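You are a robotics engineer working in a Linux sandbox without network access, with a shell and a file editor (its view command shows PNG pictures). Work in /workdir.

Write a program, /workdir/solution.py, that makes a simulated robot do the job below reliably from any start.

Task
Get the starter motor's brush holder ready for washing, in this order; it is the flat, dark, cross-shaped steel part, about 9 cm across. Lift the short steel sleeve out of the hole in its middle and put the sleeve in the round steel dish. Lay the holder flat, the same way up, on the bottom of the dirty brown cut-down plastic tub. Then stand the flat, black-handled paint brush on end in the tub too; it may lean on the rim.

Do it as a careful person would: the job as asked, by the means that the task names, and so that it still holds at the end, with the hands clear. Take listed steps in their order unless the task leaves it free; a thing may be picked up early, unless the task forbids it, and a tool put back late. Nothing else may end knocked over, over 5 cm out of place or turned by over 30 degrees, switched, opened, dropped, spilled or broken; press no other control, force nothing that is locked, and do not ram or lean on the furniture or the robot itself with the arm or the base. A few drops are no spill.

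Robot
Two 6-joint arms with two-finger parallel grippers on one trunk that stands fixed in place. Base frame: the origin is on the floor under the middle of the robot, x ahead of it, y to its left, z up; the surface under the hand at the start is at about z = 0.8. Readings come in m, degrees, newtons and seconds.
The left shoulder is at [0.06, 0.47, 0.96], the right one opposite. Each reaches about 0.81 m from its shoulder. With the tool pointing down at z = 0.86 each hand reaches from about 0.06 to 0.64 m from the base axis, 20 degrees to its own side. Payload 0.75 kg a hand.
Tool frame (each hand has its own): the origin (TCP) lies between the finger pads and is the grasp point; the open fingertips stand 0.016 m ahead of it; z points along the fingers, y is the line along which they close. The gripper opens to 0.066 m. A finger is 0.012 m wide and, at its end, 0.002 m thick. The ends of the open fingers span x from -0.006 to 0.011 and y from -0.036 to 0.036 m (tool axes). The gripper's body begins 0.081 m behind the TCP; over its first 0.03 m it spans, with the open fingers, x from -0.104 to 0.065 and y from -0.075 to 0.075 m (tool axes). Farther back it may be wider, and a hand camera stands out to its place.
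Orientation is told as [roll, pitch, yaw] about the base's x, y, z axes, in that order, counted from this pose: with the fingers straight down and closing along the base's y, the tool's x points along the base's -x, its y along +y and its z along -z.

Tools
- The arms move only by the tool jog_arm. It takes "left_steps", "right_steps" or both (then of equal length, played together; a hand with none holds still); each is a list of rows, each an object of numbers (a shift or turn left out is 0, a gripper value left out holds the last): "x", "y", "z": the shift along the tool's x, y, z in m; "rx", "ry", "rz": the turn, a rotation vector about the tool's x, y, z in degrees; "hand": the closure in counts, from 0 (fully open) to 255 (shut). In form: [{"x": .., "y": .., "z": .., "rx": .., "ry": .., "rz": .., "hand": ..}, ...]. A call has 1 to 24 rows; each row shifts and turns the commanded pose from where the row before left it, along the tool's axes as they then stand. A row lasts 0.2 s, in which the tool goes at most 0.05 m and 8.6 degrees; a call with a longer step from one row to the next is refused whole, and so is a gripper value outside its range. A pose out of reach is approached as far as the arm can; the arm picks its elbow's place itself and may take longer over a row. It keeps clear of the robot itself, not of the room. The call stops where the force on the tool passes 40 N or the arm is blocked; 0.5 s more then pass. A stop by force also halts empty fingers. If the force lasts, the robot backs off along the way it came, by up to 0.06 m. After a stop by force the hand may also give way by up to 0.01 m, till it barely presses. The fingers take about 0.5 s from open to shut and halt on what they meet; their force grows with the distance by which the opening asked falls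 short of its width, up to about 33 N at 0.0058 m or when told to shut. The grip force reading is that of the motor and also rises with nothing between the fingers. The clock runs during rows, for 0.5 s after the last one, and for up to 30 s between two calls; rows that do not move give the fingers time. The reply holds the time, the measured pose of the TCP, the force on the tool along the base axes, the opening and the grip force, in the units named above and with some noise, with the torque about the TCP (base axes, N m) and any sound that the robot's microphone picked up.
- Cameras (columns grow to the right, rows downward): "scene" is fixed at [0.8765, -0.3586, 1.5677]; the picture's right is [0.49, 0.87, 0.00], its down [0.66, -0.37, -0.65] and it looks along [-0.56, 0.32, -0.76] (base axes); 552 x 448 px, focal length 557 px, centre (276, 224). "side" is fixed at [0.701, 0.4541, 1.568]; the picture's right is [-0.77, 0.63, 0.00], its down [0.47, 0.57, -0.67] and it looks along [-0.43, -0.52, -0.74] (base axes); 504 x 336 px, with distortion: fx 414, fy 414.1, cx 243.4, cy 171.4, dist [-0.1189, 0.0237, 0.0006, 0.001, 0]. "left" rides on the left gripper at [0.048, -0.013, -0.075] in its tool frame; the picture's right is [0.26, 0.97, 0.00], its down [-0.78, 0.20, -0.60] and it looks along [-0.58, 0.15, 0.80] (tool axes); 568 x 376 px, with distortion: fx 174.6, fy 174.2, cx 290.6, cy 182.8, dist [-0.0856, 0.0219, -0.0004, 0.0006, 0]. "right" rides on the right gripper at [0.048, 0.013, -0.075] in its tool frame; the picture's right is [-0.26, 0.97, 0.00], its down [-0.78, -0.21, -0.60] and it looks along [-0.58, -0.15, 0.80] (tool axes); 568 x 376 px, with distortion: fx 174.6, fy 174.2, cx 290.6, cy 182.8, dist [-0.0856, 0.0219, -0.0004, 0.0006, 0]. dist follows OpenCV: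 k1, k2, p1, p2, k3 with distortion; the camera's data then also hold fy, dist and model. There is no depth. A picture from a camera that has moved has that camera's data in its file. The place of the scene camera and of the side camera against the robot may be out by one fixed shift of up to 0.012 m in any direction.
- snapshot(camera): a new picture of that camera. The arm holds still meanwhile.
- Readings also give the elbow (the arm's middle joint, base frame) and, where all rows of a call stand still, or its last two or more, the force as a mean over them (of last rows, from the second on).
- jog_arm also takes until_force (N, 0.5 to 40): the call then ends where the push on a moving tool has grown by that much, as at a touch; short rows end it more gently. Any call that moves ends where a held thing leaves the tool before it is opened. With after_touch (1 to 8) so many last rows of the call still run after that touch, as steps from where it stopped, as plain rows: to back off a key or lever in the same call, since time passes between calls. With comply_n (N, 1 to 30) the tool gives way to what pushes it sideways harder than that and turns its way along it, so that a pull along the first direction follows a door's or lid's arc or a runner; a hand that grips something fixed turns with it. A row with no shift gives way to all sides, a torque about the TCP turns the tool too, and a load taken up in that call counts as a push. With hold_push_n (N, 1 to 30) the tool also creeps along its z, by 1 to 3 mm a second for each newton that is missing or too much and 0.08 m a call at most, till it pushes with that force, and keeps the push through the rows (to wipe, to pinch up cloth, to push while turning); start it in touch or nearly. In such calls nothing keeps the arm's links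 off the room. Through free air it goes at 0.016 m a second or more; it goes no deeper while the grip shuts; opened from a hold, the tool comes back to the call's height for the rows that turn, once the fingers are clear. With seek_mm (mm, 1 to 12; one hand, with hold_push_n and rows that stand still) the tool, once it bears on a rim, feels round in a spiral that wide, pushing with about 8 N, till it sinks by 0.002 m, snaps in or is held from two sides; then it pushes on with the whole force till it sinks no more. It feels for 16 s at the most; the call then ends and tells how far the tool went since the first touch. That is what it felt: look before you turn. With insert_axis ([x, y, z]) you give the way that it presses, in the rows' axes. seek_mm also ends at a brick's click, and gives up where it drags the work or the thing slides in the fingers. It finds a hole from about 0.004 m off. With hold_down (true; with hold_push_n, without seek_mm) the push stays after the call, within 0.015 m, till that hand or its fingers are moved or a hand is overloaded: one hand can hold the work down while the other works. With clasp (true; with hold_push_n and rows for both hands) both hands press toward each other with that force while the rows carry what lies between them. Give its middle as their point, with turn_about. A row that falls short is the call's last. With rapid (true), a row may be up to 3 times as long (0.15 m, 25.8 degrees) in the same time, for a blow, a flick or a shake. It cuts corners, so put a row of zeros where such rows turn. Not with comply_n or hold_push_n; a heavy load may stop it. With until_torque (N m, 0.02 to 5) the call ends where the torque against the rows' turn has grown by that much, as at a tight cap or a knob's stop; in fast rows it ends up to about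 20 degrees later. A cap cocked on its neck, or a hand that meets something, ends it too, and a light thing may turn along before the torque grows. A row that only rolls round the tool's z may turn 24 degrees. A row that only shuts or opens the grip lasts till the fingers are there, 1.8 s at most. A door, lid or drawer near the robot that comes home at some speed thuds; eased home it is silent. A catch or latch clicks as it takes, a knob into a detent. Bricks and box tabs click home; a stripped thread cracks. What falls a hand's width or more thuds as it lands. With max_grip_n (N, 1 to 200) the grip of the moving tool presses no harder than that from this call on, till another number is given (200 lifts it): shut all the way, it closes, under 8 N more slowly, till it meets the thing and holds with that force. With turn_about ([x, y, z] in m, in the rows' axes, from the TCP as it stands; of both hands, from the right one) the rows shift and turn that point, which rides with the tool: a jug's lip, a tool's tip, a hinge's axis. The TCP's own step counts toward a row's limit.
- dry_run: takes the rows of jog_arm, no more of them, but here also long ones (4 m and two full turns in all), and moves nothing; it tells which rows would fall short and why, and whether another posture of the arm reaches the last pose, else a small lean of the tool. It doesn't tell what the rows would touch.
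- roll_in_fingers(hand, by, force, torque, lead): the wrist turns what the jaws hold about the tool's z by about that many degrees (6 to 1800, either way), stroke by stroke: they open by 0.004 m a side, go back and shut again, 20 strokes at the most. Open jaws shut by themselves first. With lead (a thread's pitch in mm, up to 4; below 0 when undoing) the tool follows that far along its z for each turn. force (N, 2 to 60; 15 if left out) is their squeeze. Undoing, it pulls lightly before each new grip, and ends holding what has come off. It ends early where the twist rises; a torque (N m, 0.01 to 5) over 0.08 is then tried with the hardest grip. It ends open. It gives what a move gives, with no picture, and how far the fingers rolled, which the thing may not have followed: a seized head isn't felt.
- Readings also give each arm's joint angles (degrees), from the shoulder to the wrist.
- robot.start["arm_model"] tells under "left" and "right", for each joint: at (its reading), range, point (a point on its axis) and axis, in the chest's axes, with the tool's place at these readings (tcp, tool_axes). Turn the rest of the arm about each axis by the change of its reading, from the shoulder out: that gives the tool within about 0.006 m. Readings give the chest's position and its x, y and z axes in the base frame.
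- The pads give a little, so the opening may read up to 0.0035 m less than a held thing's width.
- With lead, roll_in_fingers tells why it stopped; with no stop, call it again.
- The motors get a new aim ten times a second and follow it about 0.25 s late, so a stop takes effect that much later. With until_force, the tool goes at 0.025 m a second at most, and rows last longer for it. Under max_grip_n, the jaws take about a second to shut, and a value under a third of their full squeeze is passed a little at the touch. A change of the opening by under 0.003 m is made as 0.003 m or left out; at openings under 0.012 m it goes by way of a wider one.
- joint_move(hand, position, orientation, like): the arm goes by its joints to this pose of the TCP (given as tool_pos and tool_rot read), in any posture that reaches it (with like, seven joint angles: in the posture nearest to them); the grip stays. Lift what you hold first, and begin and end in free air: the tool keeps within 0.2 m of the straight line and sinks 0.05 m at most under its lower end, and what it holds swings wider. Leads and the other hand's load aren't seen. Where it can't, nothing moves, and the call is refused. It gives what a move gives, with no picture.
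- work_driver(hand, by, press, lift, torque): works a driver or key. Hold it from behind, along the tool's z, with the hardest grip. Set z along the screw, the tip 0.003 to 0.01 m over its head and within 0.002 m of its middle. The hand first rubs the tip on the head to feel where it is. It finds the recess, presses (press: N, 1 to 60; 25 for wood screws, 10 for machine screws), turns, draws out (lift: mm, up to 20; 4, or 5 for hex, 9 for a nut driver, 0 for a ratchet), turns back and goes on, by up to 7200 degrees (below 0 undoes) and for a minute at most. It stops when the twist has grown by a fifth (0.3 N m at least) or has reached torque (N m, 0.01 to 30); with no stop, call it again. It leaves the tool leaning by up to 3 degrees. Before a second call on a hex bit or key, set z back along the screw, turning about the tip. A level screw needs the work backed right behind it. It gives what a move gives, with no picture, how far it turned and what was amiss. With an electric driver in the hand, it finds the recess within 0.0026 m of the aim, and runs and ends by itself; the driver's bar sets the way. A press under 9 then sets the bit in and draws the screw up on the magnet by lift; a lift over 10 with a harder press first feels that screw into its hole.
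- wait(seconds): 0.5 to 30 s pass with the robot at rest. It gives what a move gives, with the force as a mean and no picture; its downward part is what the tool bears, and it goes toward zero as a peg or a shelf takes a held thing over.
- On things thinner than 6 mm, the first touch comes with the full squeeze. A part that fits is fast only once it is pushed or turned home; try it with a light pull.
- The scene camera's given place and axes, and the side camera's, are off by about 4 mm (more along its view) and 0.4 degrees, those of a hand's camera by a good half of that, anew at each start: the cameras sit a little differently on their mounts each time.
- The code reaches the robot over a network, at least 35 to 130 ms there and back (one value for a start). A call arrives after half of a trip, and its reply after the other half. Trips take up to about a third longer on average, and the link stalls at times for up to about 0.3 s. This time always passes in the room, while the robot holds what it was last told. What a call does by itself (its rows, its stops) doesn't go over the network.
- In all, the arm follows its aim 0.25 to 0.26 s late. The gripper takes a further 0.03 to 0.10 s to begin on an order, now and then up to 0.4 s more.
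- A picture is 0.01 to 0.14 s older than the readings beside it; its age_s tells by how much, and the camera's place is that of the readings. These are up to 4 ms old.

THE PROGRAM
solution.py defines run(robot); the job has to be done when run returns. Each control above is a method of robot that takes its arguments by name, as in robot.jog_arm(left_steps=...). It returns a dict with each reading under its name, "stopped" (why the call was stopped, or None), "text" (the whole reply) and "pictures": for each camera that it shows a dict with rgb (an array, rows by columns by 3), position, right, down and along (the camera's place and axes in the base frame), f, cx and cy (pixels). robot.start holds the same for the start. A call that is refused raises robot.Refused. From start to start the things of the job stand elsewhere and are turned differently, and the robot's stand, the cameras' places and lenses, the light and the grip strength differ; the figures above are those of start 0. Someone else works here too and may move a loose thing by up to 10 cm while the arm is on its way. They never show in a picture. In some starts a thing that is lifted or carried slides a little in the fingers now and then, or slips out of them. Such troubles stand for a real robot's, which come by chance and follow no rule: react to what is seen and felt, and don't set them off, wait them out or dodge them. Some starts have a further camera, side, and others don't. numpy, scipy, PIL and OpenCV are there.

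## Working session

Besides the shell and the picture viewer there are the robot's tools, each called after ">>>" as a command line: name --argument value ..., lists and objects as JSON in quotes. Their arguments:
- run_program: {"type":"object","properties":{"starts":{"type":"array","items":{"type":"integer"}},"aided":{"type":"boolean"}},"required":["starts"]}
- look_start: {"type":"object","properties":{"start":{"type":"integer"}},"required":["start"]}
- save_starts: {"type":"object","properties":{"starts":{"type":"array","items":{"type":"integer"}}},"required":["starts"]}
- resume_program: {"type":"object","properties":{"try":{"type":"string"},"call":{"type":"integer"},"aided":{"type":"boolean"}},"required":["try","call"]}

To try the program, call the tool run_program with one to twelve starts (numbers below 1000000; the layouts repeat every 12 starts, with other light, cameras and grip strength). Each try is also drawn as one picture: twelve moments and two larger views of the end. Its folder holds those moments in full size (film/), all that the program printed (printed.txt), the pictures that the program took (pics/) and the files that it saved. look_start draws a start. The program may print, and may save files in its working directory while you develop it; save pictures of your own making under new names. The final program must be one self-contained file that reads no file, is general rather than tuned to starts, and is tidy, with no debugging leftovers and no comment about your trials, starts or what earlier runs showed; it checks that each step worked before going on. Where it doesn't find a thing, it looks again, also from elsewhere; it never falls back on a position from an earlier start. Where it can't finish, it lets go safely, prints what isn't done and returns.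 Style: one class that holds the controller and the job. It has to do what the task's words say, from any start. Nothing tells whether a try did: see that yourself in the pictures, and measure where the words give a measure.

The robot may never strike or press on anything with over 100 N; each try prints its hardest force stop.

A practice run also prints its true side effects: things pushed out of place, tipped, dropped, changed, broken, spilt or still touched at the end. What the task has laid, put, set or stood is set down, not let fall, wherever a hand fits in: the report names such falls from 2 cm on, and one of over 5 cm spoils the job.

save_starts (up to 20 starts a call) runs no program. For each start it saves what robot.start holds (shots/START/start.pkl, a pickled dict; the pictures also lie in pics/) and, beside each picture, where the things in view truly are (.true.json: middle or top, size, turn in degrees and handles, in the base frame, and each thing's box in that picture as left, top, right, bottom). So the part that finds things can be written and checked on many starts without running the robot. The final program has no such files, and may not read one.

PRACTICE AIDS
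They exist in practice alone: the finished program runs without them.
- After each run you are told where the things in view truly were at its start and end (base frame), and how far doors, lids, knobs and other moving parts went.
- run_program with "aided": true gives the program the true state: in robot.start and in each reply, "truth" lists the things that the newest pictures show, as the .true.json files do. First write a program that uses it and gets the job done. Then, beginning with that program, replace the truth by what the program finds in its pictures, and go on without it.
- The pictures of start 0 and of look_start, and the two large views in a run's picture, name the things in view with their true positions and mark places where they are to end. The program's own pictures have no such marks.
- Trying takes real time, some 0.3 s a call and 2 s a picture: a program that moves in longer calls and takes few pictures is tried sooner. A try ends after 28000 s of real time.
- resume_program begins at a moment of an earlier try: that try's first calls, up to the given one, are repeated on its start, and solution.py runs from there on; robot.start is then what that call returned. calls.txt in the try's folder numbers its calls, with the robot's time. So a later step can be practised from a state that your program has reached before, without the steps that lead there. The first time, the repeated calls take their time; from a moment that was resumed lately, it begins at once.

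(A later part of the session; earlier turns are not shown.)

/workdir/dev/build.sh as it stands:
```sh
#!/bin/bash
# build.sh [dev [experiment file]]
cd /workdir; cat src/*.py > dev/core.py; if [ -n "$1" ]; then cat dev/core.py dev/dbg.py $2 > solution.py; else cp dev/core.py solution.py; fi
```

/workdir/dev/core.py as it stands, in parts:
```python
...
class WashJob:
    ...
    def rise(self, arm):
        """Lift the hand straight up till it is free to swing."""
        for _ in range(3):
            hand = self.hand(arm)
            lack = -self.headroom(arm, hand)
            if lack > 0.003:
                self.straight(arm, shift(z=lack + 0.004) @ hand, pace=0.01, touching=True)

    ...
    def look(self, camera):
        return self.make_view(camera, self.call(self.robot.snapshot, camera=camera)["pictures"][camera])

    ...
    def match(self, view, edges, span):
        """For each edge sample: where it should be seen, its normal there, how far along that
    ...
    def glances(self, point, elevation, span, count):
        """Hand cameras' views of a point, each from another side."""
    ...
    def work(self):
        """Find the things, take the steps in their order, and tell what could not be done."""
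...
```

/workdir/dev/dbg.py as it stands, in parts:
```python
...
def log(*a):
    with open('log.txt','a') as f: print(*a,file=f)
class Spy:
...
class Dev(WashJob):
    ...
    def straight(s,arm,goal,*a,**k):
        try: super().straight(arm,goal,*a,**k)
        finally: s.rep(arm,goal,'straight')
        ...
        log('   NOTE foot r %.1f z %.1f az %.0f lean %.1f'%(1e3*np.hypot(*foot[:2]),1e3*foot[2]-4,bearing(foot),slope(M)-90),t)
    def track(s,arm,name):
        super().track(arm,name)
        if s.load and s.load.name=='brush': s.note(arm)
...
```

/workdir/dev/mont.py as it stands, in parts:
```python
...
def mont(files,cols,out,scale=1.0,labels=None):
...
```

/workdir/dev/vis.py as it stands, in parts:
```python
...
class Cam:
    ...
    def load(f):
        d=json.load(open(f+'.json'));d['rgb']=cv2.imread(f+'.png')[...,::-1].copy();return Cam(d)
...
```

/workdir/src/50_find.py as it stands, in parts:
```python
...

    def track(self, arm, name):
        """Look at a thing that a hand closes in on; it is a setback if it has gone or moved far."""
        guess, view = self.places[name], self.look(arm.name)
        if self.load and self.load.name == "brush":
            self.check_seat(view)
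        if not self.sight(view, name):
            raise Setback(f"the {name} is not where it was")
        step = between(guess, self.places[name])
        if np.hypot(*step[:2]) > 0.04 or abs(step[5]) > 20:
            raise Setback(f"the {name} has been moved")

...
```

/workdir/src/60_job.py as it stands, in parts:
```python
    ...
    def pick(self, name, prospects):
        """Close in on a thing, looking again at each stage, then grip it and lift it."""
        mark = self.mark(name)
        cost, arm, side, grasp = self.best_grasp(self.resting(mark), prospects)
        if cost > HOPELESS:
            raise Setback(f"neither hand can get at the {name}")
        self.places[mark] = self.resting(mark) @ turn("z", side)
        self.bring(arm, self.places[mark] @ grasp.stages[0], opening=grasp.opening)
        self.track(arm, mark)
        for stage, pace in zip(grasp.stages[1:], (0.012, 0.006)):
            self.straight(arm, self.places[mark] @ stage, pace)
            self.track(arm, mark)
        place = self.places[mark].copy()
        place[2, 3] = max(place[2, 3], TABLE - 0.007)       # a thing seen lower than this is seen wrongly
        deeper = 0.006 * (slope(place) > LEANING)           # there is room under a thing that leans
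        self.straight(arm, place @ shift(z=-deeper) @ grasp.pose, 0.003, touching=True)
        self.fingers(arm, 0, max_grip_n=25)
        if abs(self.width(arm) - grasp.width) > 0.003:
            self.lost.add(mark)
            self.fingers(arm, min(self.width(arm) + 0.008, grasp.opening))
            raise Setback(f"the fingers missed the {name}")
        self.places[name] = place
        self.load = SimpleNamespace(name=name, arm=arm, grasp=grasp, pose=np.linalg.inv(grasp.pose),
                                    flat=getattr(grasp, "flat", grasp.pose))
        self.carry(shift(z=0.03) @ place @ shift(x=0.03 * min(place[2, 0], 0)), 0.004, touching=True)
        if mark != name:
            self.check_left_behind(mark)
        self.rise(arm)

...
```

```bash
cd /workdir; cat runs/*/printed.txt | grep -E "has been moved|not where it was" | sort | uniq -c; cat > dev/t_shift.py <<'E'
import glob,re,numpy as np
np.set_printoptions(precision=1,suppress=True,linewidth=200)
D={}
for f in sorted(glob.glob('/workdir/runs/0[3-9]*/log.txt')):
    seq=[];name=None;phase=None
    def flush():
        for k in range(1,len(seq)):
            if seq[k][0]==seq[k-1][0]:
                n=sum(s[0]==seq[k][0] for s in seq[:k])
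                D.setdefault((name,seq[k][0],n),[]).append((np.hypot(*(seq[k][1]-seq[k-1][1])[:2]),f.split('/')[-2]))
    for l in open(f):
        if l.startswith('PLAN') or l.startswith('SETBACK') or 'PLACED' in l or (' grip 0.0' in l and 'grip 0.000' not in l):
            flush();seq=[]
            name=l.split()[1] if l.startswith('PLAN') else None
        m=re.match(r' +find (\w+) r(0.03|0.14) (\S+) \[(.*?)\]',l)
        if m and name:
            p=np.array(m[4].split(),float)
            if m[2]=='0.14' and seq:
                if float(m[3])>seq[-1][2]: seq[-1]=(m[1],p,float(m[3]))
            else: seq.append((m[1],p,float(m[3])))
    flush()
for k,v in sorted(D.items(),key=str):
    if k[0] and k[2]<3:
        d=np.array([x[0] for x in v]);print(k,len(v),np.percentile(d,[50,90,97]),[(round(x[0]),x[1][:3]+x[1][9:]) for x in sorted(v)[::-1][:5]])
E
python dev/t_shift.py
```

```text
      2 Setback: the brush has been moved.
      5 Setback: the brush is not where it was.
     35 Setback: the holder has been moved.
      6 Setback: the holder is not where it was.
      7 Setback: the sleeve has been moved.
      6 Setback: the sleeve is not where it was.
     18 Setback: the tub is not where it was.
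      2 Trying again: the brush has been moved.
     11 Trying again: the brush is not where it was.
      1 Trying again: the dish is not where it was.
      7 Trying again: the holder has been moved.
      1 Trying again: the holder is not where it was.
      2 Trying again: the sleeve has been moved.
      6 Trying again: the sleeve is not where it was.
      5 Trying again: the tub has been moved.
     18 Trying again: the tub is not where it was.
('brush', 'brush', 1) 134 [ 4.4 15.4 16.6] [(73, '058173'), (18, '047166'), (17, '035130'), (17, '036130'), (17, '030130')]
('brush', 'brush', 2) 133 [2.5 8.3 8.9] [(40, '058173'), (18, '058173'), (10, '047166'), (9, '045118'), (9, '056178')]
('brush', 'tub', 1) 85 [ 5.3 11.6 15. ] [(111, '047166'), (24, '030130'), (17, '045109'), (13, '056178'), (13, '049130')]
('brush', 'tub', 2) 67 [ 7.8 16.6 20.7] [(27, '036140'), (21, '048166'), (21, '040130'), (20, '030130'), (19, '048130')]
('holder', 'holder', 1) 95 [ 2.2 56.  67.9] [(78, '058172'), (73, '052172'), (72, '049117'), (67, '056176'), (66, '032140')]
('holder', 'holder', 2) 84 [1.4 3.7 4.2] [(26, '060118'), (4, '048130'), (4, '030130'), (4, '040130'), (4, '049130')]
('holder', 'tub', 1) 79 [1.8 5.2 7.1] [(10, '044144'), (8, '049117'), (7, '035130'), (7, '056174'), (6, '036130')]
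('sleeve', 'dish', 1) 81 [2.3 3.1 3.2] [(8, '059175'), (3, '049118'), (3, '058180'), (3, '057172'), (3, '052172')]
('sleeve', 'holder', 1) 82 [2.  2.9 3.9] [(8, '059175'), (7, '057175'), (4, '057175'), (3, '030131'), (3, '058180')]
('sleeve', 'holder', 2) 82 [0.8 1.1 1.3] [(3, '057175'), (2, '059175'), (1, '052172'), (1, '043131'), (1, '056172')]
```

```bash
cd /workdir; python - <<'E'
def rep(a,b):
    global s
    assert s.count(a)==1,(a,s.count(a));s=s.replace(a,b)
p='src/60_job.py';s=open(p).read()
rep('''        for stage, pace in zip(grasp.stages[1:], (0.012, 0.006)):
            self.straight(arm, self.places[mark] @ stage, pace)
            self.track(arm, mark)
''','''        for stage, pace, leeway in zip(grasp.stages[1:], (0.012, 0.006), (0.04, 0.016)):
            self.straight(arm, self.places[mark] @ stage, pace)
            self.track(arm, mark, leeway)
''')
open(p,'w').write(s)
p='src/50_find.py';s=open(p).read()
rep("def track(self, arm, name):","def track(self, arm, name, leeway=0.04):")
rep("if np.hypot(*step[:2]) > 0.04 or","if np.hypot(*step[:2]) > leeway or")
open(p,'w').write(s)
p='dev/dbg.py';s=open(p).read()
rep('''    def track(s,arm,name):
        super().track(arm,name)''','''    def track(s,arm,name,*a):
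        super().track(arm,name,*a)''')
open(p,'w').write(s)
E
dev/build.sh; awk 'length>120' solution.py; python -m pyflakes solution.py 2>&1 | head; python -c "import ast;ast.parse(open('solution.py').read())"; cp solution.py /tmp/sol_v062.py; rm -rf /tmp/src_v062; cp -r src /tmp/src_v062
```

```text
python3.13: No module named pyflakes
```

>>> run_program --starts '[184,185,186,187,188,189,190,191,192,193,194,195]'

```text
start 184: the program ran to its end; ended at 116 s after 66 calls; force stops 0; side effects: none; picture: runs/062_start184/film.png
truly, at the start (base frame, m): keeper sleeve middle [0.41, 0.0, 0.809], turned -90.0 degrees; dish top [0.383, 0.245, 0.814], turned 50.0 degrees; brush holder middle [0.41, 0.0, 0.806], turned -90.0 degrees; wash tub top [0.55, 0.02, 0.804], turned -90.0 degrees; paint brush middle [0.496, -0.145, 0.806], turned -24.0 degrees; cut-down tub middle [0.55, 0.02, 0.837], turned -90.0 degrees; steel parts dish middle [0.383, 0.245, 0.821], turned 50.0 degrees; scrap of emery cloth middle [0.662, -0.165, 0.806], its own corners [[0.646, -0.122, 0.805], [0.642, -0.207, 0.807], [0.679, -0.208, 0.806], [0.682, -0.124, 0.807]], 94% lying open; taped carton middle [0.705, 0.063, 0.818], turned -89.0 degrees
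truly, at the end (base frame, m): keeper sleeve middle [0.41, 0.001, 0.815], turned -127.0 degrees; dish top [0.383, 0.245, 0.814], turned 50.0 degrees; brush holder middle [0.41, -0.001, 0.806], turned -91.0 degrees; wash tub top [0.55, 0.02, 0.804], turned -90.0 degrees; paint brush middle [0.496, -0.145, 0.806], turned -24.0 degrees; cut-down tub middle [0.55, 0.02, 0.837], turned -90.0 degrees; steel parts dish middle [0.383, 0.245, 0.821], turned 50.0 degrees
truly, parts that move: centre plate turns from 0 (shut) to 360 (open) degrees: 0 at the start, 0 to 0 on the way, 0 at the end; shift fork turns from 0 (shut) to 22 (open) degrees: -0 at the start, -0 to -0 on the way, -0 at the end; drive pinion slides from 0 (shut) to 15 (open) mm: -0 at the start, -0 to -0 on the way, -0 at the end; tester switch turns from -18 (shut) to 18 (open) degrees: -17.9 at the start, -17.9 to -17.9 on the way, -17.9 at the end
Setback: the left arm was stopped: stopped in row 4 (left hand): the held thing left the tool; the commanded pose is now the measured one.
Setback: the sleeve slipped out of the fingers.
Setback: the sleeve is not where it was.
Setback: the sleeve has been moved.
Setback: the sleeve is not where it was.
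Setback: the sleeve is not where it was.
Setback: the sleeve has been moved.
Setback: the sleeve is not where it was.
Not done: the sleeve is not in its place in the dish.
Not done: the holder is not in its place in the tub.
Not done: the brush is not in its place in the tub.

start 185: the program ran to its end; ended at 158 s after 88 calls; force stops 0; side effects: none; picture: runs/062_start185/film.png
truly, at the start (base frame, m): keeper sleeve middle [0.36, -0.1, 0.809], turned -90.0 degrees; dish top [0.352, 0.123, 0.814], turned -78.0 degrees; brush holder middle [0.36, -0.1, 0.806], turned -90.0 degrees; wash tub top [0.5, -0.08, 0.804], turned -90.0 degrees; paint brush middle [0.441, -0.352, 0.806], turned 62.0 degrees; cut-down tub middle [0.5, -0.08, 0.837], turned -90.0 degrees; steel parts dish middle [0.352, 0.123, 0.821], turned -78.0 degrees; scrap of emery cloth middle [0.612, -0.265, 0.806], its own corners [[0.596, -0.222, 0.805], [0.592, -0.307, 0.807], [0.629, -0.308, 0.806], [0.632, -0.224, 0.807]], 94% lying open; taped carton middle [0.655, -0.037, 0.818], turned -89.0 degrees
truly, at the end (base frame, m): keeper sleeve middle [0.35, 0.122, 0.823], turned -79.0 degrees; dish top [0.352, 0.123, 0.814], turned -78.0 degrees; brush holder middle [0.516, -0.068, 0.81], turned -60.0 degrees; wash tub top [0.503, -0.072, 0.804], turned -86.0 degrees; paint brush middle [0.453, -0.061, 0.9], turned -12.0 degrees; cut-down tub middle [0.503, -0.072, 0.837], turned -86.0 degrees; steel parts dish middle [0.352, 0.123, 0.821], turned -78.0 degrees; tester switch middle [0.618, 0.432, 0.824], turned to -17.9 degrees (shut -18.0, open 18.0); carbon brush middle [0.628, -0.358, 0.811], turned -80.0 degrees; scrap of emery cloth middle [0.612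, -0.265, 0.806], its own corners [[0.596, -0.222, 0.805], [0.592, -0.307, 0.807], [0.629, -0.308, 0.806], [0.632, -0.224, 0.807]], 94% lying open; carbon brush middle [0.64, -0.322, 0.811], turned 10.0 degrees
truly, parts that move: centre plate turns from 0 (shut) to 360 (open) degrees: 0 at the start, 0 to 0 on the way, 0 at the end; shift fork turns from 0 (shut) to 22 (open) degrees: -0 at the start, -0 to -0 on the way, -0 at the end; drive pinion slides from 0 (shut) to 15 (open) mm: -0 at the start, -0 to -0 on the way, -0 at the end; tester switch turns from -18 (shut) to 18 (open) degrees: -17.9 at the start, -17.9 to -17.9 on the way, -17.9 at the end; spring coil slides from 0 (shut) to 5 (open) mm: 0 at the start, 0 to 0 on the way, 0 at the end
Setback: the holder has been moved.

start 186: the program ran to its end; ended at 192 s after 100 calls; force stops 0; side effects: none; picture: runs/062_start186/film.png
truly, at the start (base frame, m): keeper sleeve middle [0.36, -0.05, 0.809], turned -90.0 degrees; dish top [0.34, 0.155, 0.814], turned 54.0 degrees; brush holder middle [0.36, -0.05, 0.806], turned -90.0 degrees; wash tub top [0.5, -0.03, 0.804], turned -90.0 degrees; paint brush middle [0.361, -0.272, 0.806], turned 32.0 degrees; cut-down tub middle [0.5, -0.03, 0.837], turned -90.0 degrees; steel parts dish middle [0.34, 0.155, 0.821], turned 54.0 degrees; taped carton middle [0.655, 0.013, 0.818], turned -89.0 degrees
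truly, at the end (base frame, m): keeper sleeve middle [0.339, 0.155, 0.823], turned -82.0 degrees; dish top [0.34, 0.155, 0.814], turned 54.0 degrees; brush holder middle [0.509, -0.023, 0.81], turned -66.0 degrees; wash tub top [0.498, -0.032, 0.804], turned -91.0 degrees; paint brush middle [0.478, -0.079, 0.9], turned 66.0 degrees; cut-down tub middle [0.498, -0.032, 0.837], turned -91.0 degrees; steel parts dish middle [0.34, 0.155, 0.821], turned 54.0 degrees; tester switch middle [0.618, 0.482, 0.824], turned to -17.9 degrees (shut -18.0, open 18.0); carbon brush middle [0.628, -0.308, 0.811], turned -80.0 degrees; scrap of emery cloth middle [0.612, -0.215, 0.806], its own corners [[0.596, -0.172, 0.805], [0.592, -0.257, 0.807], [0.629, -0.258, 0.806], [0.632, -0.174, 0.807]], 94% lying open; carbon brush middle [0.64, -0.272, 0.811], turned 10.0 degrees
truly, parts that move: centre plate turns from 0 (shut) to 360 (open) degrees: 0 at the start, 0 to 0 on the way, 0 at the end; shift fork turns from 0 (shut) to 22 (open) degrees: -0 at the start, -0 to -0 on the way, -0 at the end; drive pinion slides from 0 (shut) to 15 (open) mm: -0 at the start, -0 to -0 on the way, -0 at the end; tester switch turns from -18 (shut) to 18 (open) degrees: -17.9 at the start, -17.9 to -17.9 on the way, -17.9 at the end; spring coil slides from 0 (shut) to 5 (open) mm: 0 at the start, 0 to 0 on the way, 0 at the end; spray trigger turns from 0 (shut) to 16 (open) degrees: -0 at the start, -0 to -0 on the way, -0 at the end
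Setback: the brush has to be taken in another grasp.

start 187: the program ran to its end; ended at 146 s after 79 calls; force stops 0; side effects: none; picture: runs/062_start187/film.png
truly, at the start (base frame, m): keeper sleeve middle [0.36, -0.1, 0.809], turned -90.0 degrees; dish top [0.393, 0.114, 0.814], turned 24.0 degrees; brush holder middle [0.36, -0.1, 0.806], turned -90.0 degrees; wash tub top [0.5, -0.08, 0.804], turned -90.0 degrees; paint brush middle [0.372, -0.276, 0.806], turned -81.0 degrees; cut-down tub middle [0.5, -0.08, 0.837], turned -90.0 degrees; steel parts dish middle [0.393, 0.114, 0.821], turned 24.0 degrees; scrap of emery cloth middle [0.612, -0.265, 0.806], its own corners [[0.596, -0.222, 0.805], [0.592, -0.307, 0.807], [0.629, -0.308, 0.806], [0.632, -0.224, 0.807]], 94% lying open; carbon brush middle [0.628, -0.358, 0.811], turned -80.0 degrees; carbon brush middle [0.64, -0.322, 0.811], turned 10.0 degrees; solenoid plunger middle [0.671, -0.255, 0.813], turned -80.0 degrees; starter armature middle [0.691, -0.16, 0.834], turned -131.0 degrees; shift fork middle [0.717, -0.139, 0.868], turned to -0.0 degrees (shut 0.0, open 22.0); worn carbon brush middle [0.727, -0.42, 0.811], turned -120.0 degrees; shaft cap middle [0.734, -0.27, 0.811], turned -90.0 degrees; rubber ring middle [0.722, -0.233, 0.806], turned -90.0 degrees
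truly, at the end (base frame, m): keeper sleeve middle [0.395, 0.117, 0.823], turned -28.0 degrees; dish top [0.393, 0.114, 0.814], turned 24.0 degrees; brush holder middle [0.507, -0.057, 0.81], turned -72.0 degrees; wash tub top [0.5, -0.069, 0.804], turned -81.0 degrees; paint brush middle [0.477, -0.114, 0.899], turned 64.0 degrees; cut-down tub middle [0.5, -0.069, 0.837], turned -81.0 degrees; steel parts dish middle [0.393, 0.114, 0.821], turned 24.0 degrees; tester switch middle [0.618, 0.432, 0.824], turned to -17.9 degrees (shut -18.0, open 18.0); carbon brush middle [0.628, -0.358, 0.811], turned -80.0 degrees; scrap of emery cloth middle [0.612, -0.265, 0.806], its own corners [[0.596, -0.222, 0.805], [0.592, -0.307, 0.807], [0.629, -0.308, 0.806], [0.632, -0.224, 0.807]], 94% lying open; carbon brush middle [0.64, -0.322, 0.811], turned 10.0 degrees
truly, parts that move: shift fork turns from 0 (shut) to 22 (open) degrees: -0 at the start, -0 to -0 on the way, -0 at the end; centre plate turns from 0 (shut) to 360 (open) degrees: 0 at the start, 0 to 0 on the way, 0 at the end; drive pinion slides from 0 (shut) to 15 (open) mm: -0 at the start, -0 to -0 on the way, -0 at the end; tester switch turns from -18 (shut) to 18 (open) degrees: -17.9 at the start, -17.9 to -17.9 on the way, -17.9 at the end; spring coil slides from 0 (shut) to 5 (open) mm: 0 at the start, 0 to 0 on the way, 0 at the end; spray trigger turns from 0 (shut) to 16 (open) degrees: -0 at the start, -0 to -0 on the way, -0 at the end

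start 188: the program ran to its end; ended at 160 s after 83 calls; force stops 0; side effects: none; picture: runs/062_start188/film.png
truly, at the start (base frame, m): keeper sleeve middle [0.46, 0.0, 0.809], turned -90.0 degrees; dish top [0.525, 0.21, 0.814], turned -122.0 degrees; brush holder middle [0.46, 0.0, 0.806], turned -90.0 degrees; wash tub top [0.584, -0.056, 0.804], turned -9.0 degrees; paint brush middle [0.469, -0.269, 0.806], turned -174.0 degrees; cut-down tub middle [0.584, -0.056, 0.837], turned -9.0 degrees; steel parts dish middle [0.525, 0.21, 0.821], turned -122.0 degrees
truly, at the end (base frame, m): keeper sleeve middle [0.526, 0.209, 0.823], turned -56.0 degrees; dish top [0.525, 0.21, 0.814], turned -122.0 degrees; brush holder middle [0.585, -0.055, 0.81], turned -65.0 degrees; wash tub top [0.575, -0.064, 0.804], turned -11.0 degrees; paint brush middle [0.548, -0.105, 0.901], turned 58.0 degrees; cut-down tub middle [0.575, -0.064, 0.837], turned -11.0 degrees; steel parts dish middle [0.525, 0.21, 0.821], turned -122.0 degrees
truly, parts that move: centre plate turns from 0 (shut) to 360 (open) degrees: 0 at the start, 0 to 0 on the way, 0 at the end; shift fork turns from 0 (shut) to 22 (open) degrees: -0 at the start, -0 to -0 on the way, -0 at the end; drive pinion slides from 0 (shut) to 15 (open) mm: -0 at the start, -0 to -0 on the way, -0 at the end; spring coil slides from 0 (shut) to 5 (open) mm: 0 at the start, 0 to 0 on the way, 0 at the end

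start 189: the program ran to its end; ended at 145 s after 80 calls; force stops 0; side effects: none; picture: runs/062_start189/film.png
truly, at the start (base frame, m): keeper sleeve middle [0.41, -0.05, 0.809], turned -90.0 degrees; dish top [0.517, 0.22, 0.814], turned -38.0 degrees; brush holder middle [0.41, -0.05, 0.806], turned -90.0 degrees; wash tub top [0.55, -0.03, 0.804], turned -90.0 degrees; paint brush middle [0.432, -0.306, 0.806], turned -43.0 degrees; cut-down tub middle [0.55, -0.03, 0.837], turned -90.0 degrees; steel parts dish middle [0.517, 0.22, 0.821], turned -38.0 degrees; scrap of emery cloth middle [0.662, -0.215, 0.806], its own corners [[0.646, -0.172, 0.805], [0.642, -0.257, 0.807], [0.679, -0.258, 0.806], [0.682, -0.174, 0.807]], 94% lying open; carbon brush middle [0.678, -0.308, 0.811], turned -80.0 degrees; carbon brush middle [0.69, -0.272, 0.811], turned 10.0 degrees; starter armature middle [0.741, -0.11, 0.834], turned -131.0 degrees; solenoid plunger middle [0.722, -0.205, 0.813], turned -80.0 degrees
truly, at the end (base frame, m): keeper sleeve middle [0.517, 0.219, 0.823], turned -60.0 degrees; dish top [0.517, 0.22, 0.814], turned -38.0 degrees; brush holder middle [0.557, -0.014, 0.81], turned -59.0 degrees; wash tub top [0.549, -0.023, 0.804], turned -95.0 degrees; paint brush middle [0.535, -0.071, 0.901], turned 84.0 degrees; cut-down tub middle [0.549, -0.023, 0.837], turned -95.0 degrees; steel parts dish middle [0.517, 0.22, 0.821], turned -38.0 degrees
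truly, parts that move: centre plate turns from 0 (shut) to 360 (open) degrees: 0 at the start, 0 to 0 on the way, 0 at the end; shift fork turns from 0 (shut) to 22 (open) degrees: -0 at the start, -0 to -0 on the way, -0 at the end; drive pinion slides from 0 (shut) to 15 (open) mm: -0 at the start, -0 to -0 on the way, -0 at the end; spring coil slides from 0 (shut) to 5 (open) mm: 0 at the start, 0 to 0 on the way, 0 at the end

start 190: the program ran to its end; ended at 238 s after 128 calls; force stops 0; side effects: none; picture: runs/062_start190/film.png
truly, at the start (base frame, m): keeper sleeve middle [0.41, -0.05, 0.809], turned -90.0 degrees; dish top [0.448, 0.187, 0.814], turned 129.0 degrees; brush holder middle [0.41, -0.05, 0.806], turned -90.0 degrees; wash tub top [0.518, -0.106, 0.804], turned 1.0 degrees; paint brush middle [0.419, -0.274, 0.806], turned 32.0 degrees; cut-down tub middle [0.518, -0.106, 0.837], turned 1.0 degrees; steel parts dish middle [0.448, 0.187, 0.821], turned 129.0 degrees
truly, at the end (base frame, m): keeper sleeve middle [0.451, 0.185, 0.823], turned -59.0 degrees; dish top [0.448, 0.187, 0.814], turned 129.0 degrees; brush holder middle [0.53, -0.098, 0.81], turned -81.0 degrees; wash tub top [0.521, -0.11, 0.804], turned -2.0 degrees; paint brush middle [0.495, -0.155, 0.899], turned 72.0 degrees; cut-down tub middle [0.521, -0.11, 0.837], turned -2.0 degrees; steel parts dish middle [0.448, 0.187, 0.821], turned 129.0 degrees
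truly, parts that move: centre plate turns from 0 (shut) to 360 (open) degrees: 0 at the start, 0 to 0 on the way, 0 at the end; shift fork turns from 0 (shut) to 22 (open) degrees: -0 at the start, -0 to -0 on the way, -0 at the end; drive pinion slides from 0 (shut) to 15 (open) mm: -0 at the start, -0 to -0 on the way, -0 at the end; spring coil slides from 0 (shut) to 5 (open) mm: 0 at the start, 0 to 0 on the way, 0 at the end; tester switch turns from -18 (shut) to 18 (open) degrees: -17.9 at the start, -17.9 to -17.9 on the way, -17.9 at the end
Setback: the right arm was stopped: stopped in row 8 (right hand): the held thing left the tool; the commanded pose is now the measured one.
Setback: the holder slipped out of the fingers.
Setback: the holder has been moved.
Setback: the brush has to be taken in another grasp.

start 191: the program ran to its end; ended at 155 s after 84 calls; force stops 0; side effects: none; picture: runs/062_start191/film.png
truly, at the start (base frame, m): keeper sleeve middle [0.41, 0.0, 0.809], turned -90.0 degrees; dish top [0.345, 0.269, 0.814], turned 178.0 degrees; brush holder middle [0.41, 0.0, 0.806], turned -90.0 degrees; wash tub top [0.55, 0.02, 0.804], turned -90.0 degrees; paint brush middle [0.386, -0.168, 0.806], turned -55.0 degrees; cut-down tub middle [0.55, 0.02, 0.837], turned -90.0 degrees; steel parts dish middle [0.345, 0.269, 0.821], turned 178.0 degrees
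truly, at the end (base frame, m): keeper sleeve middle [0.344, 0.267, 0.823], turned -82.0 degrees; dish top [0.345, 0.269, 0.814], turned 178.0 degrees; brush holder middle [0.574, -0.005, 0.81], turned -44.0 degrees; wash tub top [0.56, -0.001, 0.804], turned -79.0 degrees; paint brush middle [0.509, -0.003, 0.9], turned 3.0 degrees; cut-down tub middle [0.56, -0.001, 0.837], turned -79.0 degrees; steel parts dish middle [0.345, 0.269, 0.821], turned 178.0 degrees
truly, parts that move: centre plate turns from 0 (shut) to 360 (open) degrees: 0 at the start, 0 to 0 on the way, 0 at the end; shift fork turns from 0 (shut) to 22 (open) degrees: -0 at the start, -0 to -0 on the way, -0 at the end; drive pinion slides from 0 (shut) to 15 (open) mm: -0 at the start, -0 to -0 on the way, -0 at the end; spring coil slides from 0 (shut) to 5 (open) mm: 0 at the start, 0 to 0 on the way, 0 at the end

start 192: the program ran to its end; ended at 156 s after 82 calls; force stops 0; side effects: none; picture: runs/062_start192/film.png
truly, at the start (base frame, m): keeper sleeve middle [0.41, -0.05, 0.809], turned -90.0 degrees; dish top [0.421, 0.183, 0.814], turned -64.0 degrees; brush holder middle [0.41, -0.05, 0.806], turned -90.0 degrees; wash tub top [0.55, -0.03, 0.804], turned -90.0 degrees; paint brush middle [0.438, -0.294, 0.806], turned -6.0 degrees; cut-down tub middle [0.55, -0.03, 0.837], turned -90.0 degrees; steel parts dish middle [0.421, 0.183, 0.821], turned -64.0 degrees; scrap of emery cloth middle [0.662, -0.215, 0.806], its own corners [[0.646, -0.172, 0.805], [0.642, -0.257, 0.807], [0.679, -0.258, 0.806], [0.682, -0.174, 0.807]], 94% lying open; carbon brush middle [0.678, -0.308, 0.811], turned -80.0 degrees; carbon brush middle [0.69, -0.272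, 0.811], turned 10.0 degrees; starter armature middle [0.741, -0.11, 0.834], turned -131.0 degrees; solenoid plunger middle [0.722, -0.205, 0.813], turned -80.0 degrees
truly, at the end (base frame, m): keeper sleeve middle [0.42, 0.181, 0.823], turned -80.0 degrees; dish top [0.421, 0.183, 0.814], turned -64.0 degrees; brush holder middle [0.562, -0.013, 0.81], turned -68.0 degrees; wash tub top [0.552, -0.023, 0.804], turned -91.0 degrees; paint brush middle [0.532, -0.07, 0.9], turned 68.0 degrees; cut-down tub middle [0.552, -0.023, 0.837], turned -91.0 degrees; steel parts dish middle [0.421, 0.183, 0.821], turned -64.0 degrees
truly, parts that move: centre plate turns from 0 (shut) to 360 (open) degrees: 0 at the start, 0 to 0 on the way, 0 at the end; shift fork turns from 0 (shut) to 22 (open) degrees: -0 at the start, -0 to -0 on the way, -0 at the end; drive pinion slides from 0 (shut) to 15 (open) mm: -0 at the start, -0 to -0 on the way, -0 at the end; spring coil slides from 0 (shut) to 5 (open) mm: 0 at the start, 0 to 0 on the way, 0 at the end

start 193: the program ran to its end; ended at 175 s after 92 calls; force stops 0; side effects: none; picture: runs/062_start193/film.png
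truly, at the start (base frame, m): keeper sleeve middle [0.41, -0.1, 0.809], turned -90.0 degrees; dish top [0.46, 0.146, 0.814], turned -27.0 degrees; brush holder middle [0.41, -0.1, 0.806], turned -90.0 degrees; wash tub top [0.532, -0.088, 0.804], turned -91.0 degrees; paint brush middle [0.525, -0.329, 0.806], turned 136.0 degrees; cut-down tub middle [0.532, -0.088, 0.837], turned -91.0 degrees; steel parts dish middle [0.46, 0.146, 0.821], turned -27.0 degrees
truly, at the end (base frame, m): keeper sleeve middle [0.46, 0.144, 0.823], turned -79.0 degrees; dish top [0.46, 0.146, 0.814], turned -27.0 degrees; brush holder middle [0.533, -0.075, 0.81], turned -62.0 degrees; wash tub top [0.527, -0.088, 0.804], turned -89.0 degrees; paint brush middle [0.519, -0.137, 0.901], turned 80.0 degrees; cut-down tub middle [0.527, -0.088, 0.837], turned -89.0 degrees; steel parts dish middle [0.46, 0.146, 0.821], turned -27.0 degrees; tester switch middle [0.668, 0.432, 0.824], turned to -17.9 degrees (shut -18.0, open 18.0)
truly, parts that move: centre plate turns from 0 (shut) to 360 (open) degrees: 0 at the start, 0 to 0 on the way, 0 at the end; shift fork turns from 0 (shut) to 22 (open) degrees: -0 at the start, -0 to -0 on the way, -0 at the end; drive pinion slides from 0 (shut) to 15 (open) mm: -0 at the start, -0 to -0 on the way, -0 at the end; tester switch turns from -18 (shut) to 18 (open) degrees: -17.9 at the start, -17.9 to -17.9 on the way, -17.9 at the end; spring coil slides from 0 (shut) to 5 (open) mm: 0 at the start, 0 to 0 on the way, 0 at the end

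start 194: the program ran to its end; ended at 150 s after 80 calls; force stops 0; side effects: none; picture: runs/062_start194/film.png
truly, at the start (base frame, m): keeper sleeve middle [0.36, -0.1, 0.809], turned -90.0 degrees; dish top [0.332, 0.104, 0.814], turned -26.0 degrees; brush holder middle [0.36, -0.1, 0.806], turned -90.0 degrees; wash tub top [0.5, -0.08, 0.804], turned -90.0 degrees; paint brush middle [0.349, -0.359, 0.806], turned 153.0 degrees; cut-down tub middle [0.5, -0.08, 0.837], turned -90.0 degrees; steel parts dish middle [0.332, 0.104, 0.821], turned -26.0 degrees; carbon brush middle [0.628, -0.358, 0.811], turned -80.0 degrees; scrap of emery cloth middle [0.612, -0.265, 0.806], its own corners [[0.596, -0.222, 0.805], [0.592, -0.307, 0.807], [0.629, -0.308, 0.806], [0.632, -0.224, 0.807]], 94% lying open; carbon brush middle [0.64, -0.322, 0.811], turned 10.0 degrees; solenoid plunger middle [0.671, -0.255, 0.813], turned -80.0 degrees; starter armature middle [0.691, -0.16, 0.834], turned -131.0 degrees; shaft cap middle [0.734, -0.27, 0.811], turned -90.0 degrees; green screwdriver middle [0.705, -0.406, 0.814], turned -156.0 degrees; rubber ring middle [0.722, -0.233, 0.806], turned -90.0 degrees; shift fork middle [0.717, -0.139, 0.868], turned to -0.0 degrees (shut 0.0, open 22.0)
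truly, at the end (base frame, m): keeper sleeve middle [0.333, 0.1, 0.823], turned -31.0 degrees; dish top [0.332, 0.104, 0.814], turned -26.0 degrees; brush holder middle [0.518, -0.09, 0.81], turned -66.0 degrees; wash tub top [0.504, -0.085, 0.804], turned -84.0 degrees; paint brush middle [0.456, -0.07, 0.9], turned -21.0 degrees; cut-down tub middle [0.504, -0.085, 0.837], turned -84.0 degrees; steel parts dish middle [0.332, 0.104, 0.821], turned -26.0 degrees; tester switch middle [0.618, 0.432, 0.824], turned to -17.9 degrees (shut -18.0, open 18.0); scrap of emery cloth middle [0.612, -0.265, 0.806], its own corners [[0.596, -0.222, 0.805], [0.592, -0.307, 0.807], [0.629, -0.308, 0.806], [0.632, -0.224, 0.807]], 94% lying open; carbon brush middle [0.64, -0.322, 0.811], turned 10.0 degrees; new carbon brush middle [0.62, 0.57, 0.807], turned -50.0 degrees
truly, parts that move: shift fork turns from 0 (shut) to 22 (open) degrees: -0 at the start, -0 to -0 on the way, -0 at the end; centre plate turns from 0 (shut) to 360 (open) degrees: 0 at the start, 0 to 0 on the way, 0 at the end; drive pinion slides from 0 (shut) to 15 (open) mm: -0 at the start, -0 to -0 on the way, -0 at the end; tester switch turns from -18 (shut) to 18 (open) degrees: -17.9 at the start, -17.9 to -17.9 on the way, -17.9 at the end; spring coil slides from 0 (shut) to 5 (open) mm: 0 at the start, 0 to 0 on the way, 0 at the end; spray trigger turns from 0 (shut) to 16 (open) degrees: -0 at the start, -0 to -0 on the way, -0 at the end

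start 195: the program ran to its end; ended at 156 s after 83 calls; force stops 0; side effects: none; picture: runs/062_start195/film.png
truly, at the start (base frame, m): keeper sleeve middle [0.36, -0.05, 0.809], turned -90.0 degrees; dish top [0.436, 0.213, 0.814], turned 16.0 degrees; brush holder middle [0.36, -0.05, 0.806], turned -90.0 degrees; wash tub top [0.5, -0.03, 0.804], turned -90.0 degrees; paint brush middle [0.313, -0.278, 0.806], turned -156.0 degrees; cut-down tub middle [0.5, -0.03, 0.837], turned -90.0 degrees; steel parts dish middle [0.436, 0.213, 0.821], turned 16.0 degrees; scrap of emery cloth middle [0.612, -0.215, 0.806], its own corners [[0.596, -0.172, 0.805], [0.592, -0.257, 0.807], [0.629, -0.258, 0.806], [0.632, -0.174, 0.807]], 94% lying open
truly, at the end (base frame, m): keeper sleeve middle [0.437, 0.211, 0.823], turned -58.0 degrees; dish top [0.436, 0.213, 0.814], turned 16.0 degrees; brush holder middle [0.514, -0.024, 0.81], turned -63.0 degrees; wash tub top [0.503, -0.033, 0.804], turned -90.0 degrees; paint brush middle [0.495, -0.082, 0.901], turned 80.0 degrees; cut-down tub middle [0.503, -0.033, 0.837], turned -90.0 degrees; steel parts dish middle [0.436, 0.213, 0.821], turned 16.0 degrees; carbon brush middle [0.628, -0.308, 0.811], turned -80.0 degrees; scrap of emery cloth middle [0.612, -0.215, 0.806], its own corners [[0.596, -0.172, 0.805], [0.592, -0.257, 0.807], [0.629, -0.258, 0.806], [0.632, -0.174, 0.807]], 94% lying open
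truly, parts that move: centre plate turns from 0 (shut) to 360 (open) degrees: 0 at the start, 0 to 0 on the way, 0 at the end; shift fork turns from 0 (shut) to 22 (open) degrees: -0 at the start, -0 to -0 on the way, -0 at the end; drive pinion slides from 0 (shut) to 15 (open) mm: -0 at the start, -0 to -0 on the way, -0 at the end; spring coil slides from 0 (shut) to 5 (open) mm: 0 at the start, 0 to 0 on the way, 0 at the end; spray trigger turns from 0 (shut) to 16 (open) degrees: -0 at the start, -0 to -0 on the way, -0 at the end
```

```bash
cd /workdir; cat runs/062_start184/calls.txt | cut -c1-160 | head -30; ls runs/062_start184/pics | head -40; cat dev/mont.py; cat dev/crop.py
```

```text
1 9.7 s jog_arm
2 13.7 s jog_arm
3 13.7 s snapshot
4 15.7 s jog_arm
5 15.8 s snapshot
6 17.4 s jog_arm
7 17.4 s snapshot
8 19.6 s jog_arm
9 20.6 s jog_arm
10 23.1 s jog_arm
11 25.3 s jog_arm
12 25.3 s snapshot
13 27.6 s jog_arm
14 30.6 s jog_arm
15 30.7 s snapshot
16 33.1 s jog_arm
17 33.1 s snapshot
18 36.0 s jog_arm
19 36.0 s snapshot
20 39.9 s jog_arm
21 39.9 s snapshot
22 42.5 s jog_arm
23 42.5 s snapshot
24 45.8 s jog_arm
25 45.8 s snapshot
26 48.3 s jog_arm
27 48.3 s snapshot
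28 50.8 s jog_arm
29 50.8 s snapshot
30 53.6 s jog_arm
000_left.json
000_left.png
000_right.json
000_right.png
000_scene.json
000_scene.png
000_side.json
000_side.png
004_left.json
004_left.png
007_left.json
007_left.png
009_left.json
009_left.png
015_left.json
015_left.png
019_left.json
019_left.png
021_left.json
021_left.png
024_left.json
024_left.png
026_left.json
026_left.png
029_left.json
029_left.png
031_left.json
031_left.png
034_left.json
034_left.png
036_left.json
036_left.png
039_left.json
039_left.png
041_left.json
041_left.png
045_right.json
045_right.png
049_left.json
049_left.png
import sys,cv2,numpy as np
def mont(files,cols,out,scale=1.0,labels=None):
    ims=[cv2.imread(f) if isinstance(f,str) else f for f in files]
    ims=[i for i in ims if i is not None]
    ims=[cv2.resize(i,None,fx=scale,fy=scale,interpolation=cv2.INTER_CUBIC if scale>1 else cv2.INTER_AREA) for i in ims]
    h=max(i.shape[0] for i in ims);w=max(i.shape[1] for i in ims)
    rows=(len(ims)+cols-1)//cols
    M=np.zeros((rows*h,cols*w,3),np.uint8)
    for k,i in enumerate(ims):
        r,c=divmod(k,cols);M[r*h:r*h+i.shape[0],c*w:c*w+i.shape[1]]=i
        cv2.putText(M,str(labels[k]) if labels else str(k),(c*w+3,r*h+14),0,0.5,(0,255,255),1)
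    cv2.imwrite(out,M)
if __name__=='__main__':
    mont(sys.argv[4:],int(sys.argv[2]),sys.argv[1],float(sys.argv[3]))
import sys,json,cv2,numpy as np
sys.path.insert(0,'dev');from mont import mont
name=sys.argv[1];cam=sys.argv[2];sz=int(sys.argv[3]);ims=[];lab=[]
for s in sys.argv[4:]:
    try:T={t['name']:t for t in json.load(open(f'shots/{s}/pics/000_{cam}.true.json'))['things']}
    except: continue
    if name not in T: continue
    b=T[name]['box'];im=cv2.imread(f'shots/{s}/pics/000_{cam}.png')
    c=((b[0]+b[2])/2,(b[1]+b[3])/2);r=max(b[2]-b[0],b[3]-b[1])*0.65
    k=sz/(2*r)
    M=np.array([[k,0,sz/2-k*c[0]],[0,k,sz/2-k*c[1]]])
    w=cv2.warpAffine(im,M,(sz,sz),flags=cv2.INTER_CUBIC)
    w=(255*(w/255.)**0.7).astype(np.uint8)
    ims.append(w);lab.append(s)
mont(ims,1600//sz,'/tmp/a.png',1,lab)
```

```bash
cd /workdir/runs/062_start184/pics; python ../../../dev/mont.py /tmp/a.png 3 0.9 009_left.png 015_left.png 019_left.png 021_left.png 024_left.png 026_left.png 029_left.png 031_left.png 034_left.png
```

```text
(no output)
```

View /tmp/a.png

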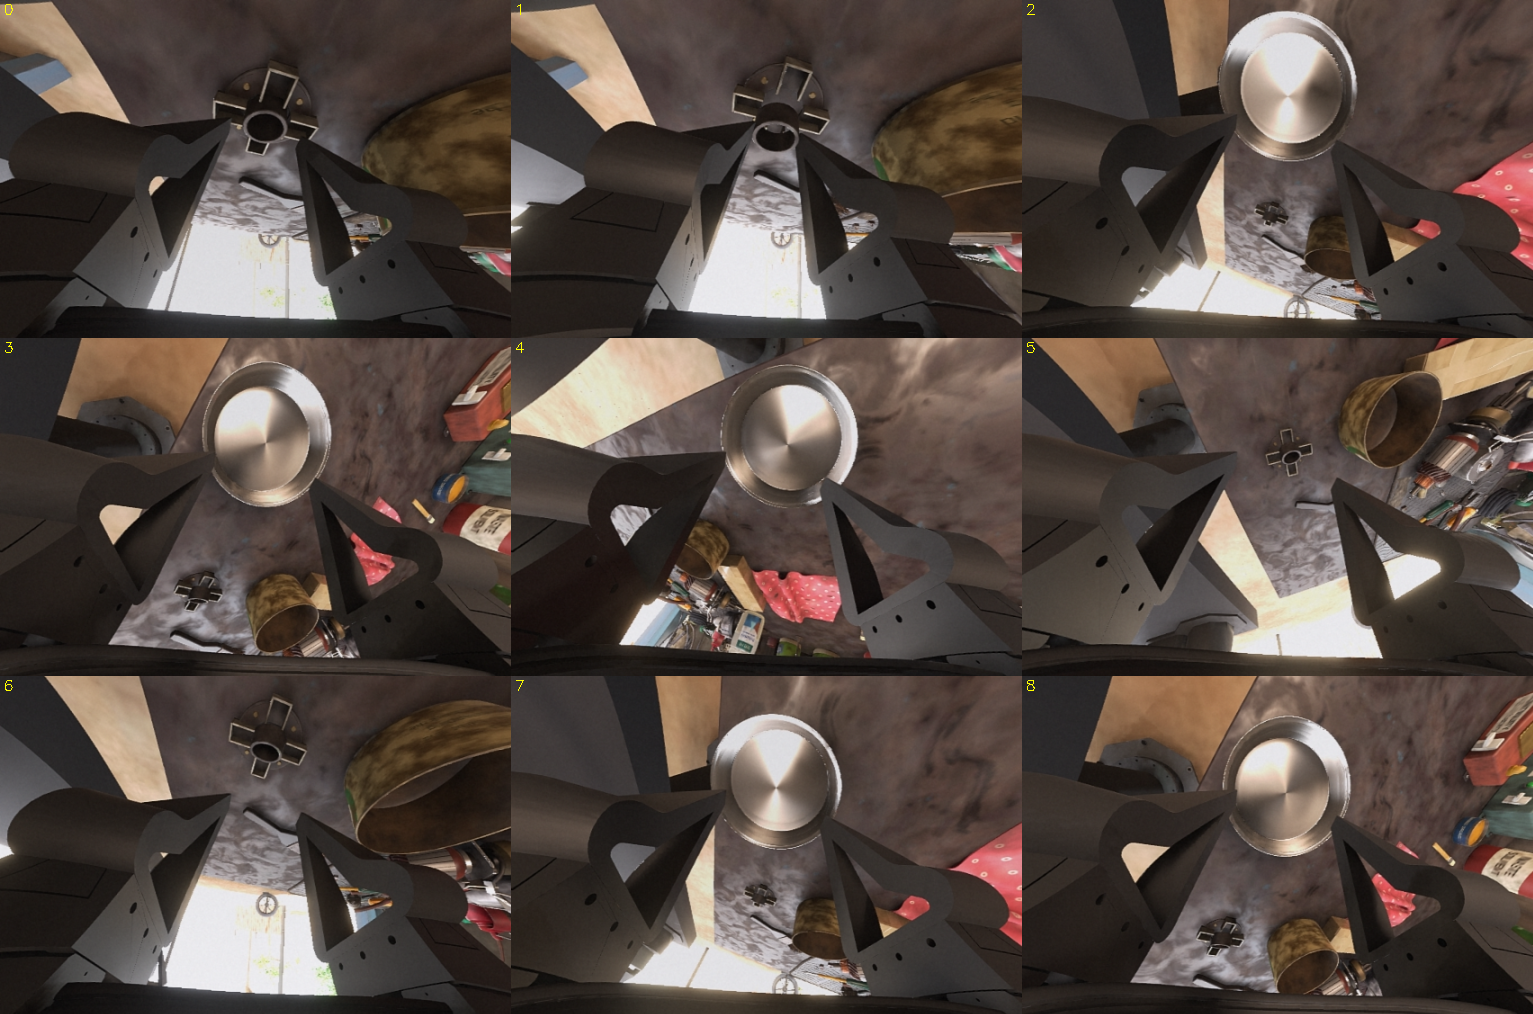

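```bash
cd /workdir; ls runs/062_start184/pics/*.png | xargs -n1 basename | tr '\n' ' '; cat > /tmp/z.py <<'E'
import sys,json,glob,cv2,numpy as np
sys.path.insert(0,'dev');from mont import mont
ims=[];lab=[]
P=np.array([.41,0,.812])
for f in sorted(glob.glob('runs/062_start184/pics/*.json')):
    c=json.load(open(f))
    if 'position' not in c: continue
    d=P-c['position'];x,y,z=(d@np.array(c[k]) for k in('right','down','along'))
    if z<=0 or np.linalg.norm(d)>.3: continue
    u,v=x/z,y/z;r=u*u+v*v
    if r>1: continue
    g=1-.0856*r+.0219*r*r;u=u*g*c['f']+c['cx'];v=v*g*c['f']+c['cy']
    k=300/(.13*c['f']/np.linalg.norm(d));M=np.array([[k,0,150-k*u],[0,k,150-k*v]])
    w=cv2.warpAffine(cv2.imread(f[:-4]+'png'),M,(300,300),flags=cv2.INTER_CUBIC);ims.append((255*(w/255.)**.6).astype(np.uint8));lab.append(f.split('/')[-1][:-5])
mont(ims,5,'/tmp/a.png',1,lab)
E
python /tmp/z.py
```

```text
000_left.png 000_right.png 000_scene.png 000_side.png 004_left.png 007_left.png 009_left.png 015_left.png 019_left.png 021_left.png 024_left.png 026_left.png 029_left.png 031_left.png 034_left.png 036_left.png 039_left.png 041_left.png 045_right.png 049_left.png 052_left.png 054_left.png 057_left.png 059_scene.png 060_right.png 061_left.png 062_side.png 065_left.png 067_left.png 070_left.png 072_left.png 075_left.png 077_left.png 081_right.png 
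```

View /tmp/a.png

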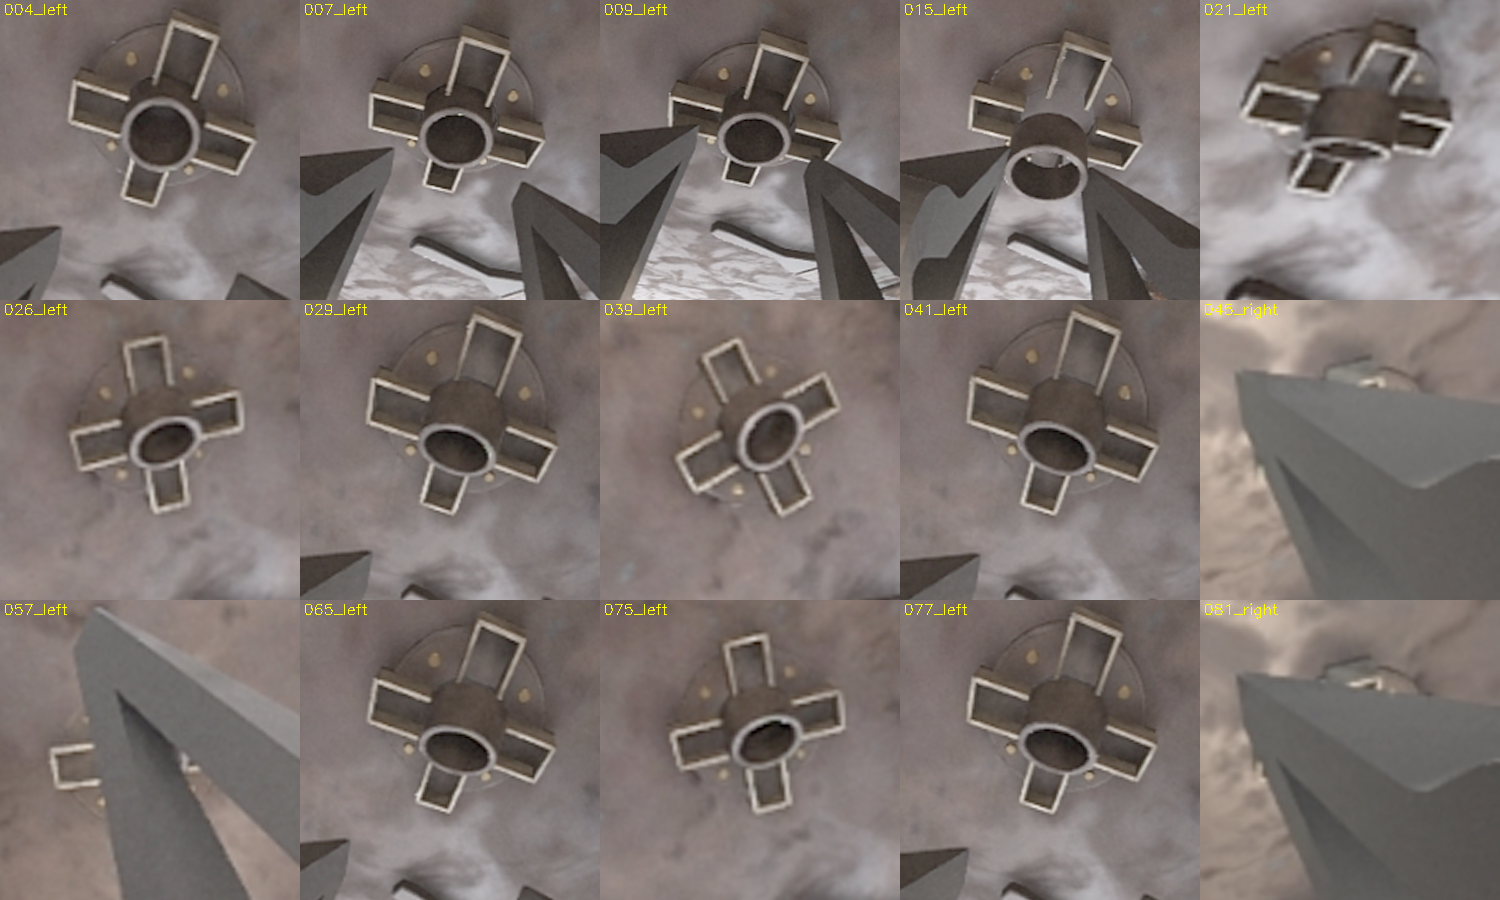

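```bash
cd /workdir; cat > dev/e18.py <<'E'
class Drop(Dev):
    """lets the sleeve go at some row of the carry, then looks at it from several sides"""
    rows=None
    def call(s,control,**k):
        key=s.load and s.load.name=='sleeve' and s.load.arm.name+'_steps'
        if key in k and s.rows is not False:
            if s.rows is None: s.rows=int(abs(s.robot.start['left_tool_pos'][0]*1e4+s.robot.start['right_tool_pos'][1]*3e4+s.robot.start['pictures']['scene']['f']*7))%26+6;log('ROWS',s.rows)
            if s.rows<len(k[key]): k[key][s.rows]['hand']=120;s.rows=False;log('LET GO')
            else: s.rows-=len(k[key])
        return super().call(control,**k)
    def check_load(s):
        if s.rows is False and s.load.name=='sleeve' and not hasattr(s,'gone'):
            s.gone=1;s.reading=dict(s.reading);s.reading[s.load.arm.name+'_width']=0
        super().check_load()
    def attempt(s,step):
        if step.name!='sleeve': return
        if SURVEY and hasattr(s,'gone'):
            for arm in s.arms.values(): s.rise(arm)
            s.look('scene');c=np.array(s.robot.TR['sleeve']['centre']);print('SLIP AT',s.places['sleeve'][:3,3].round(3),'LIES',c,s.robot.TR['sleeve']['tilt'])
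            for v in s.glances(c+[.01,.01,-.01],58,.2,3): pass
            return
        super().attempt(step)
    def withdraw(s): pass
SURVEY=True
def run(robot):
    s=Drop(Spy(robot));s.work()
E
dev/build.sh dev dev/e18.py
```

```text
(no output)
```

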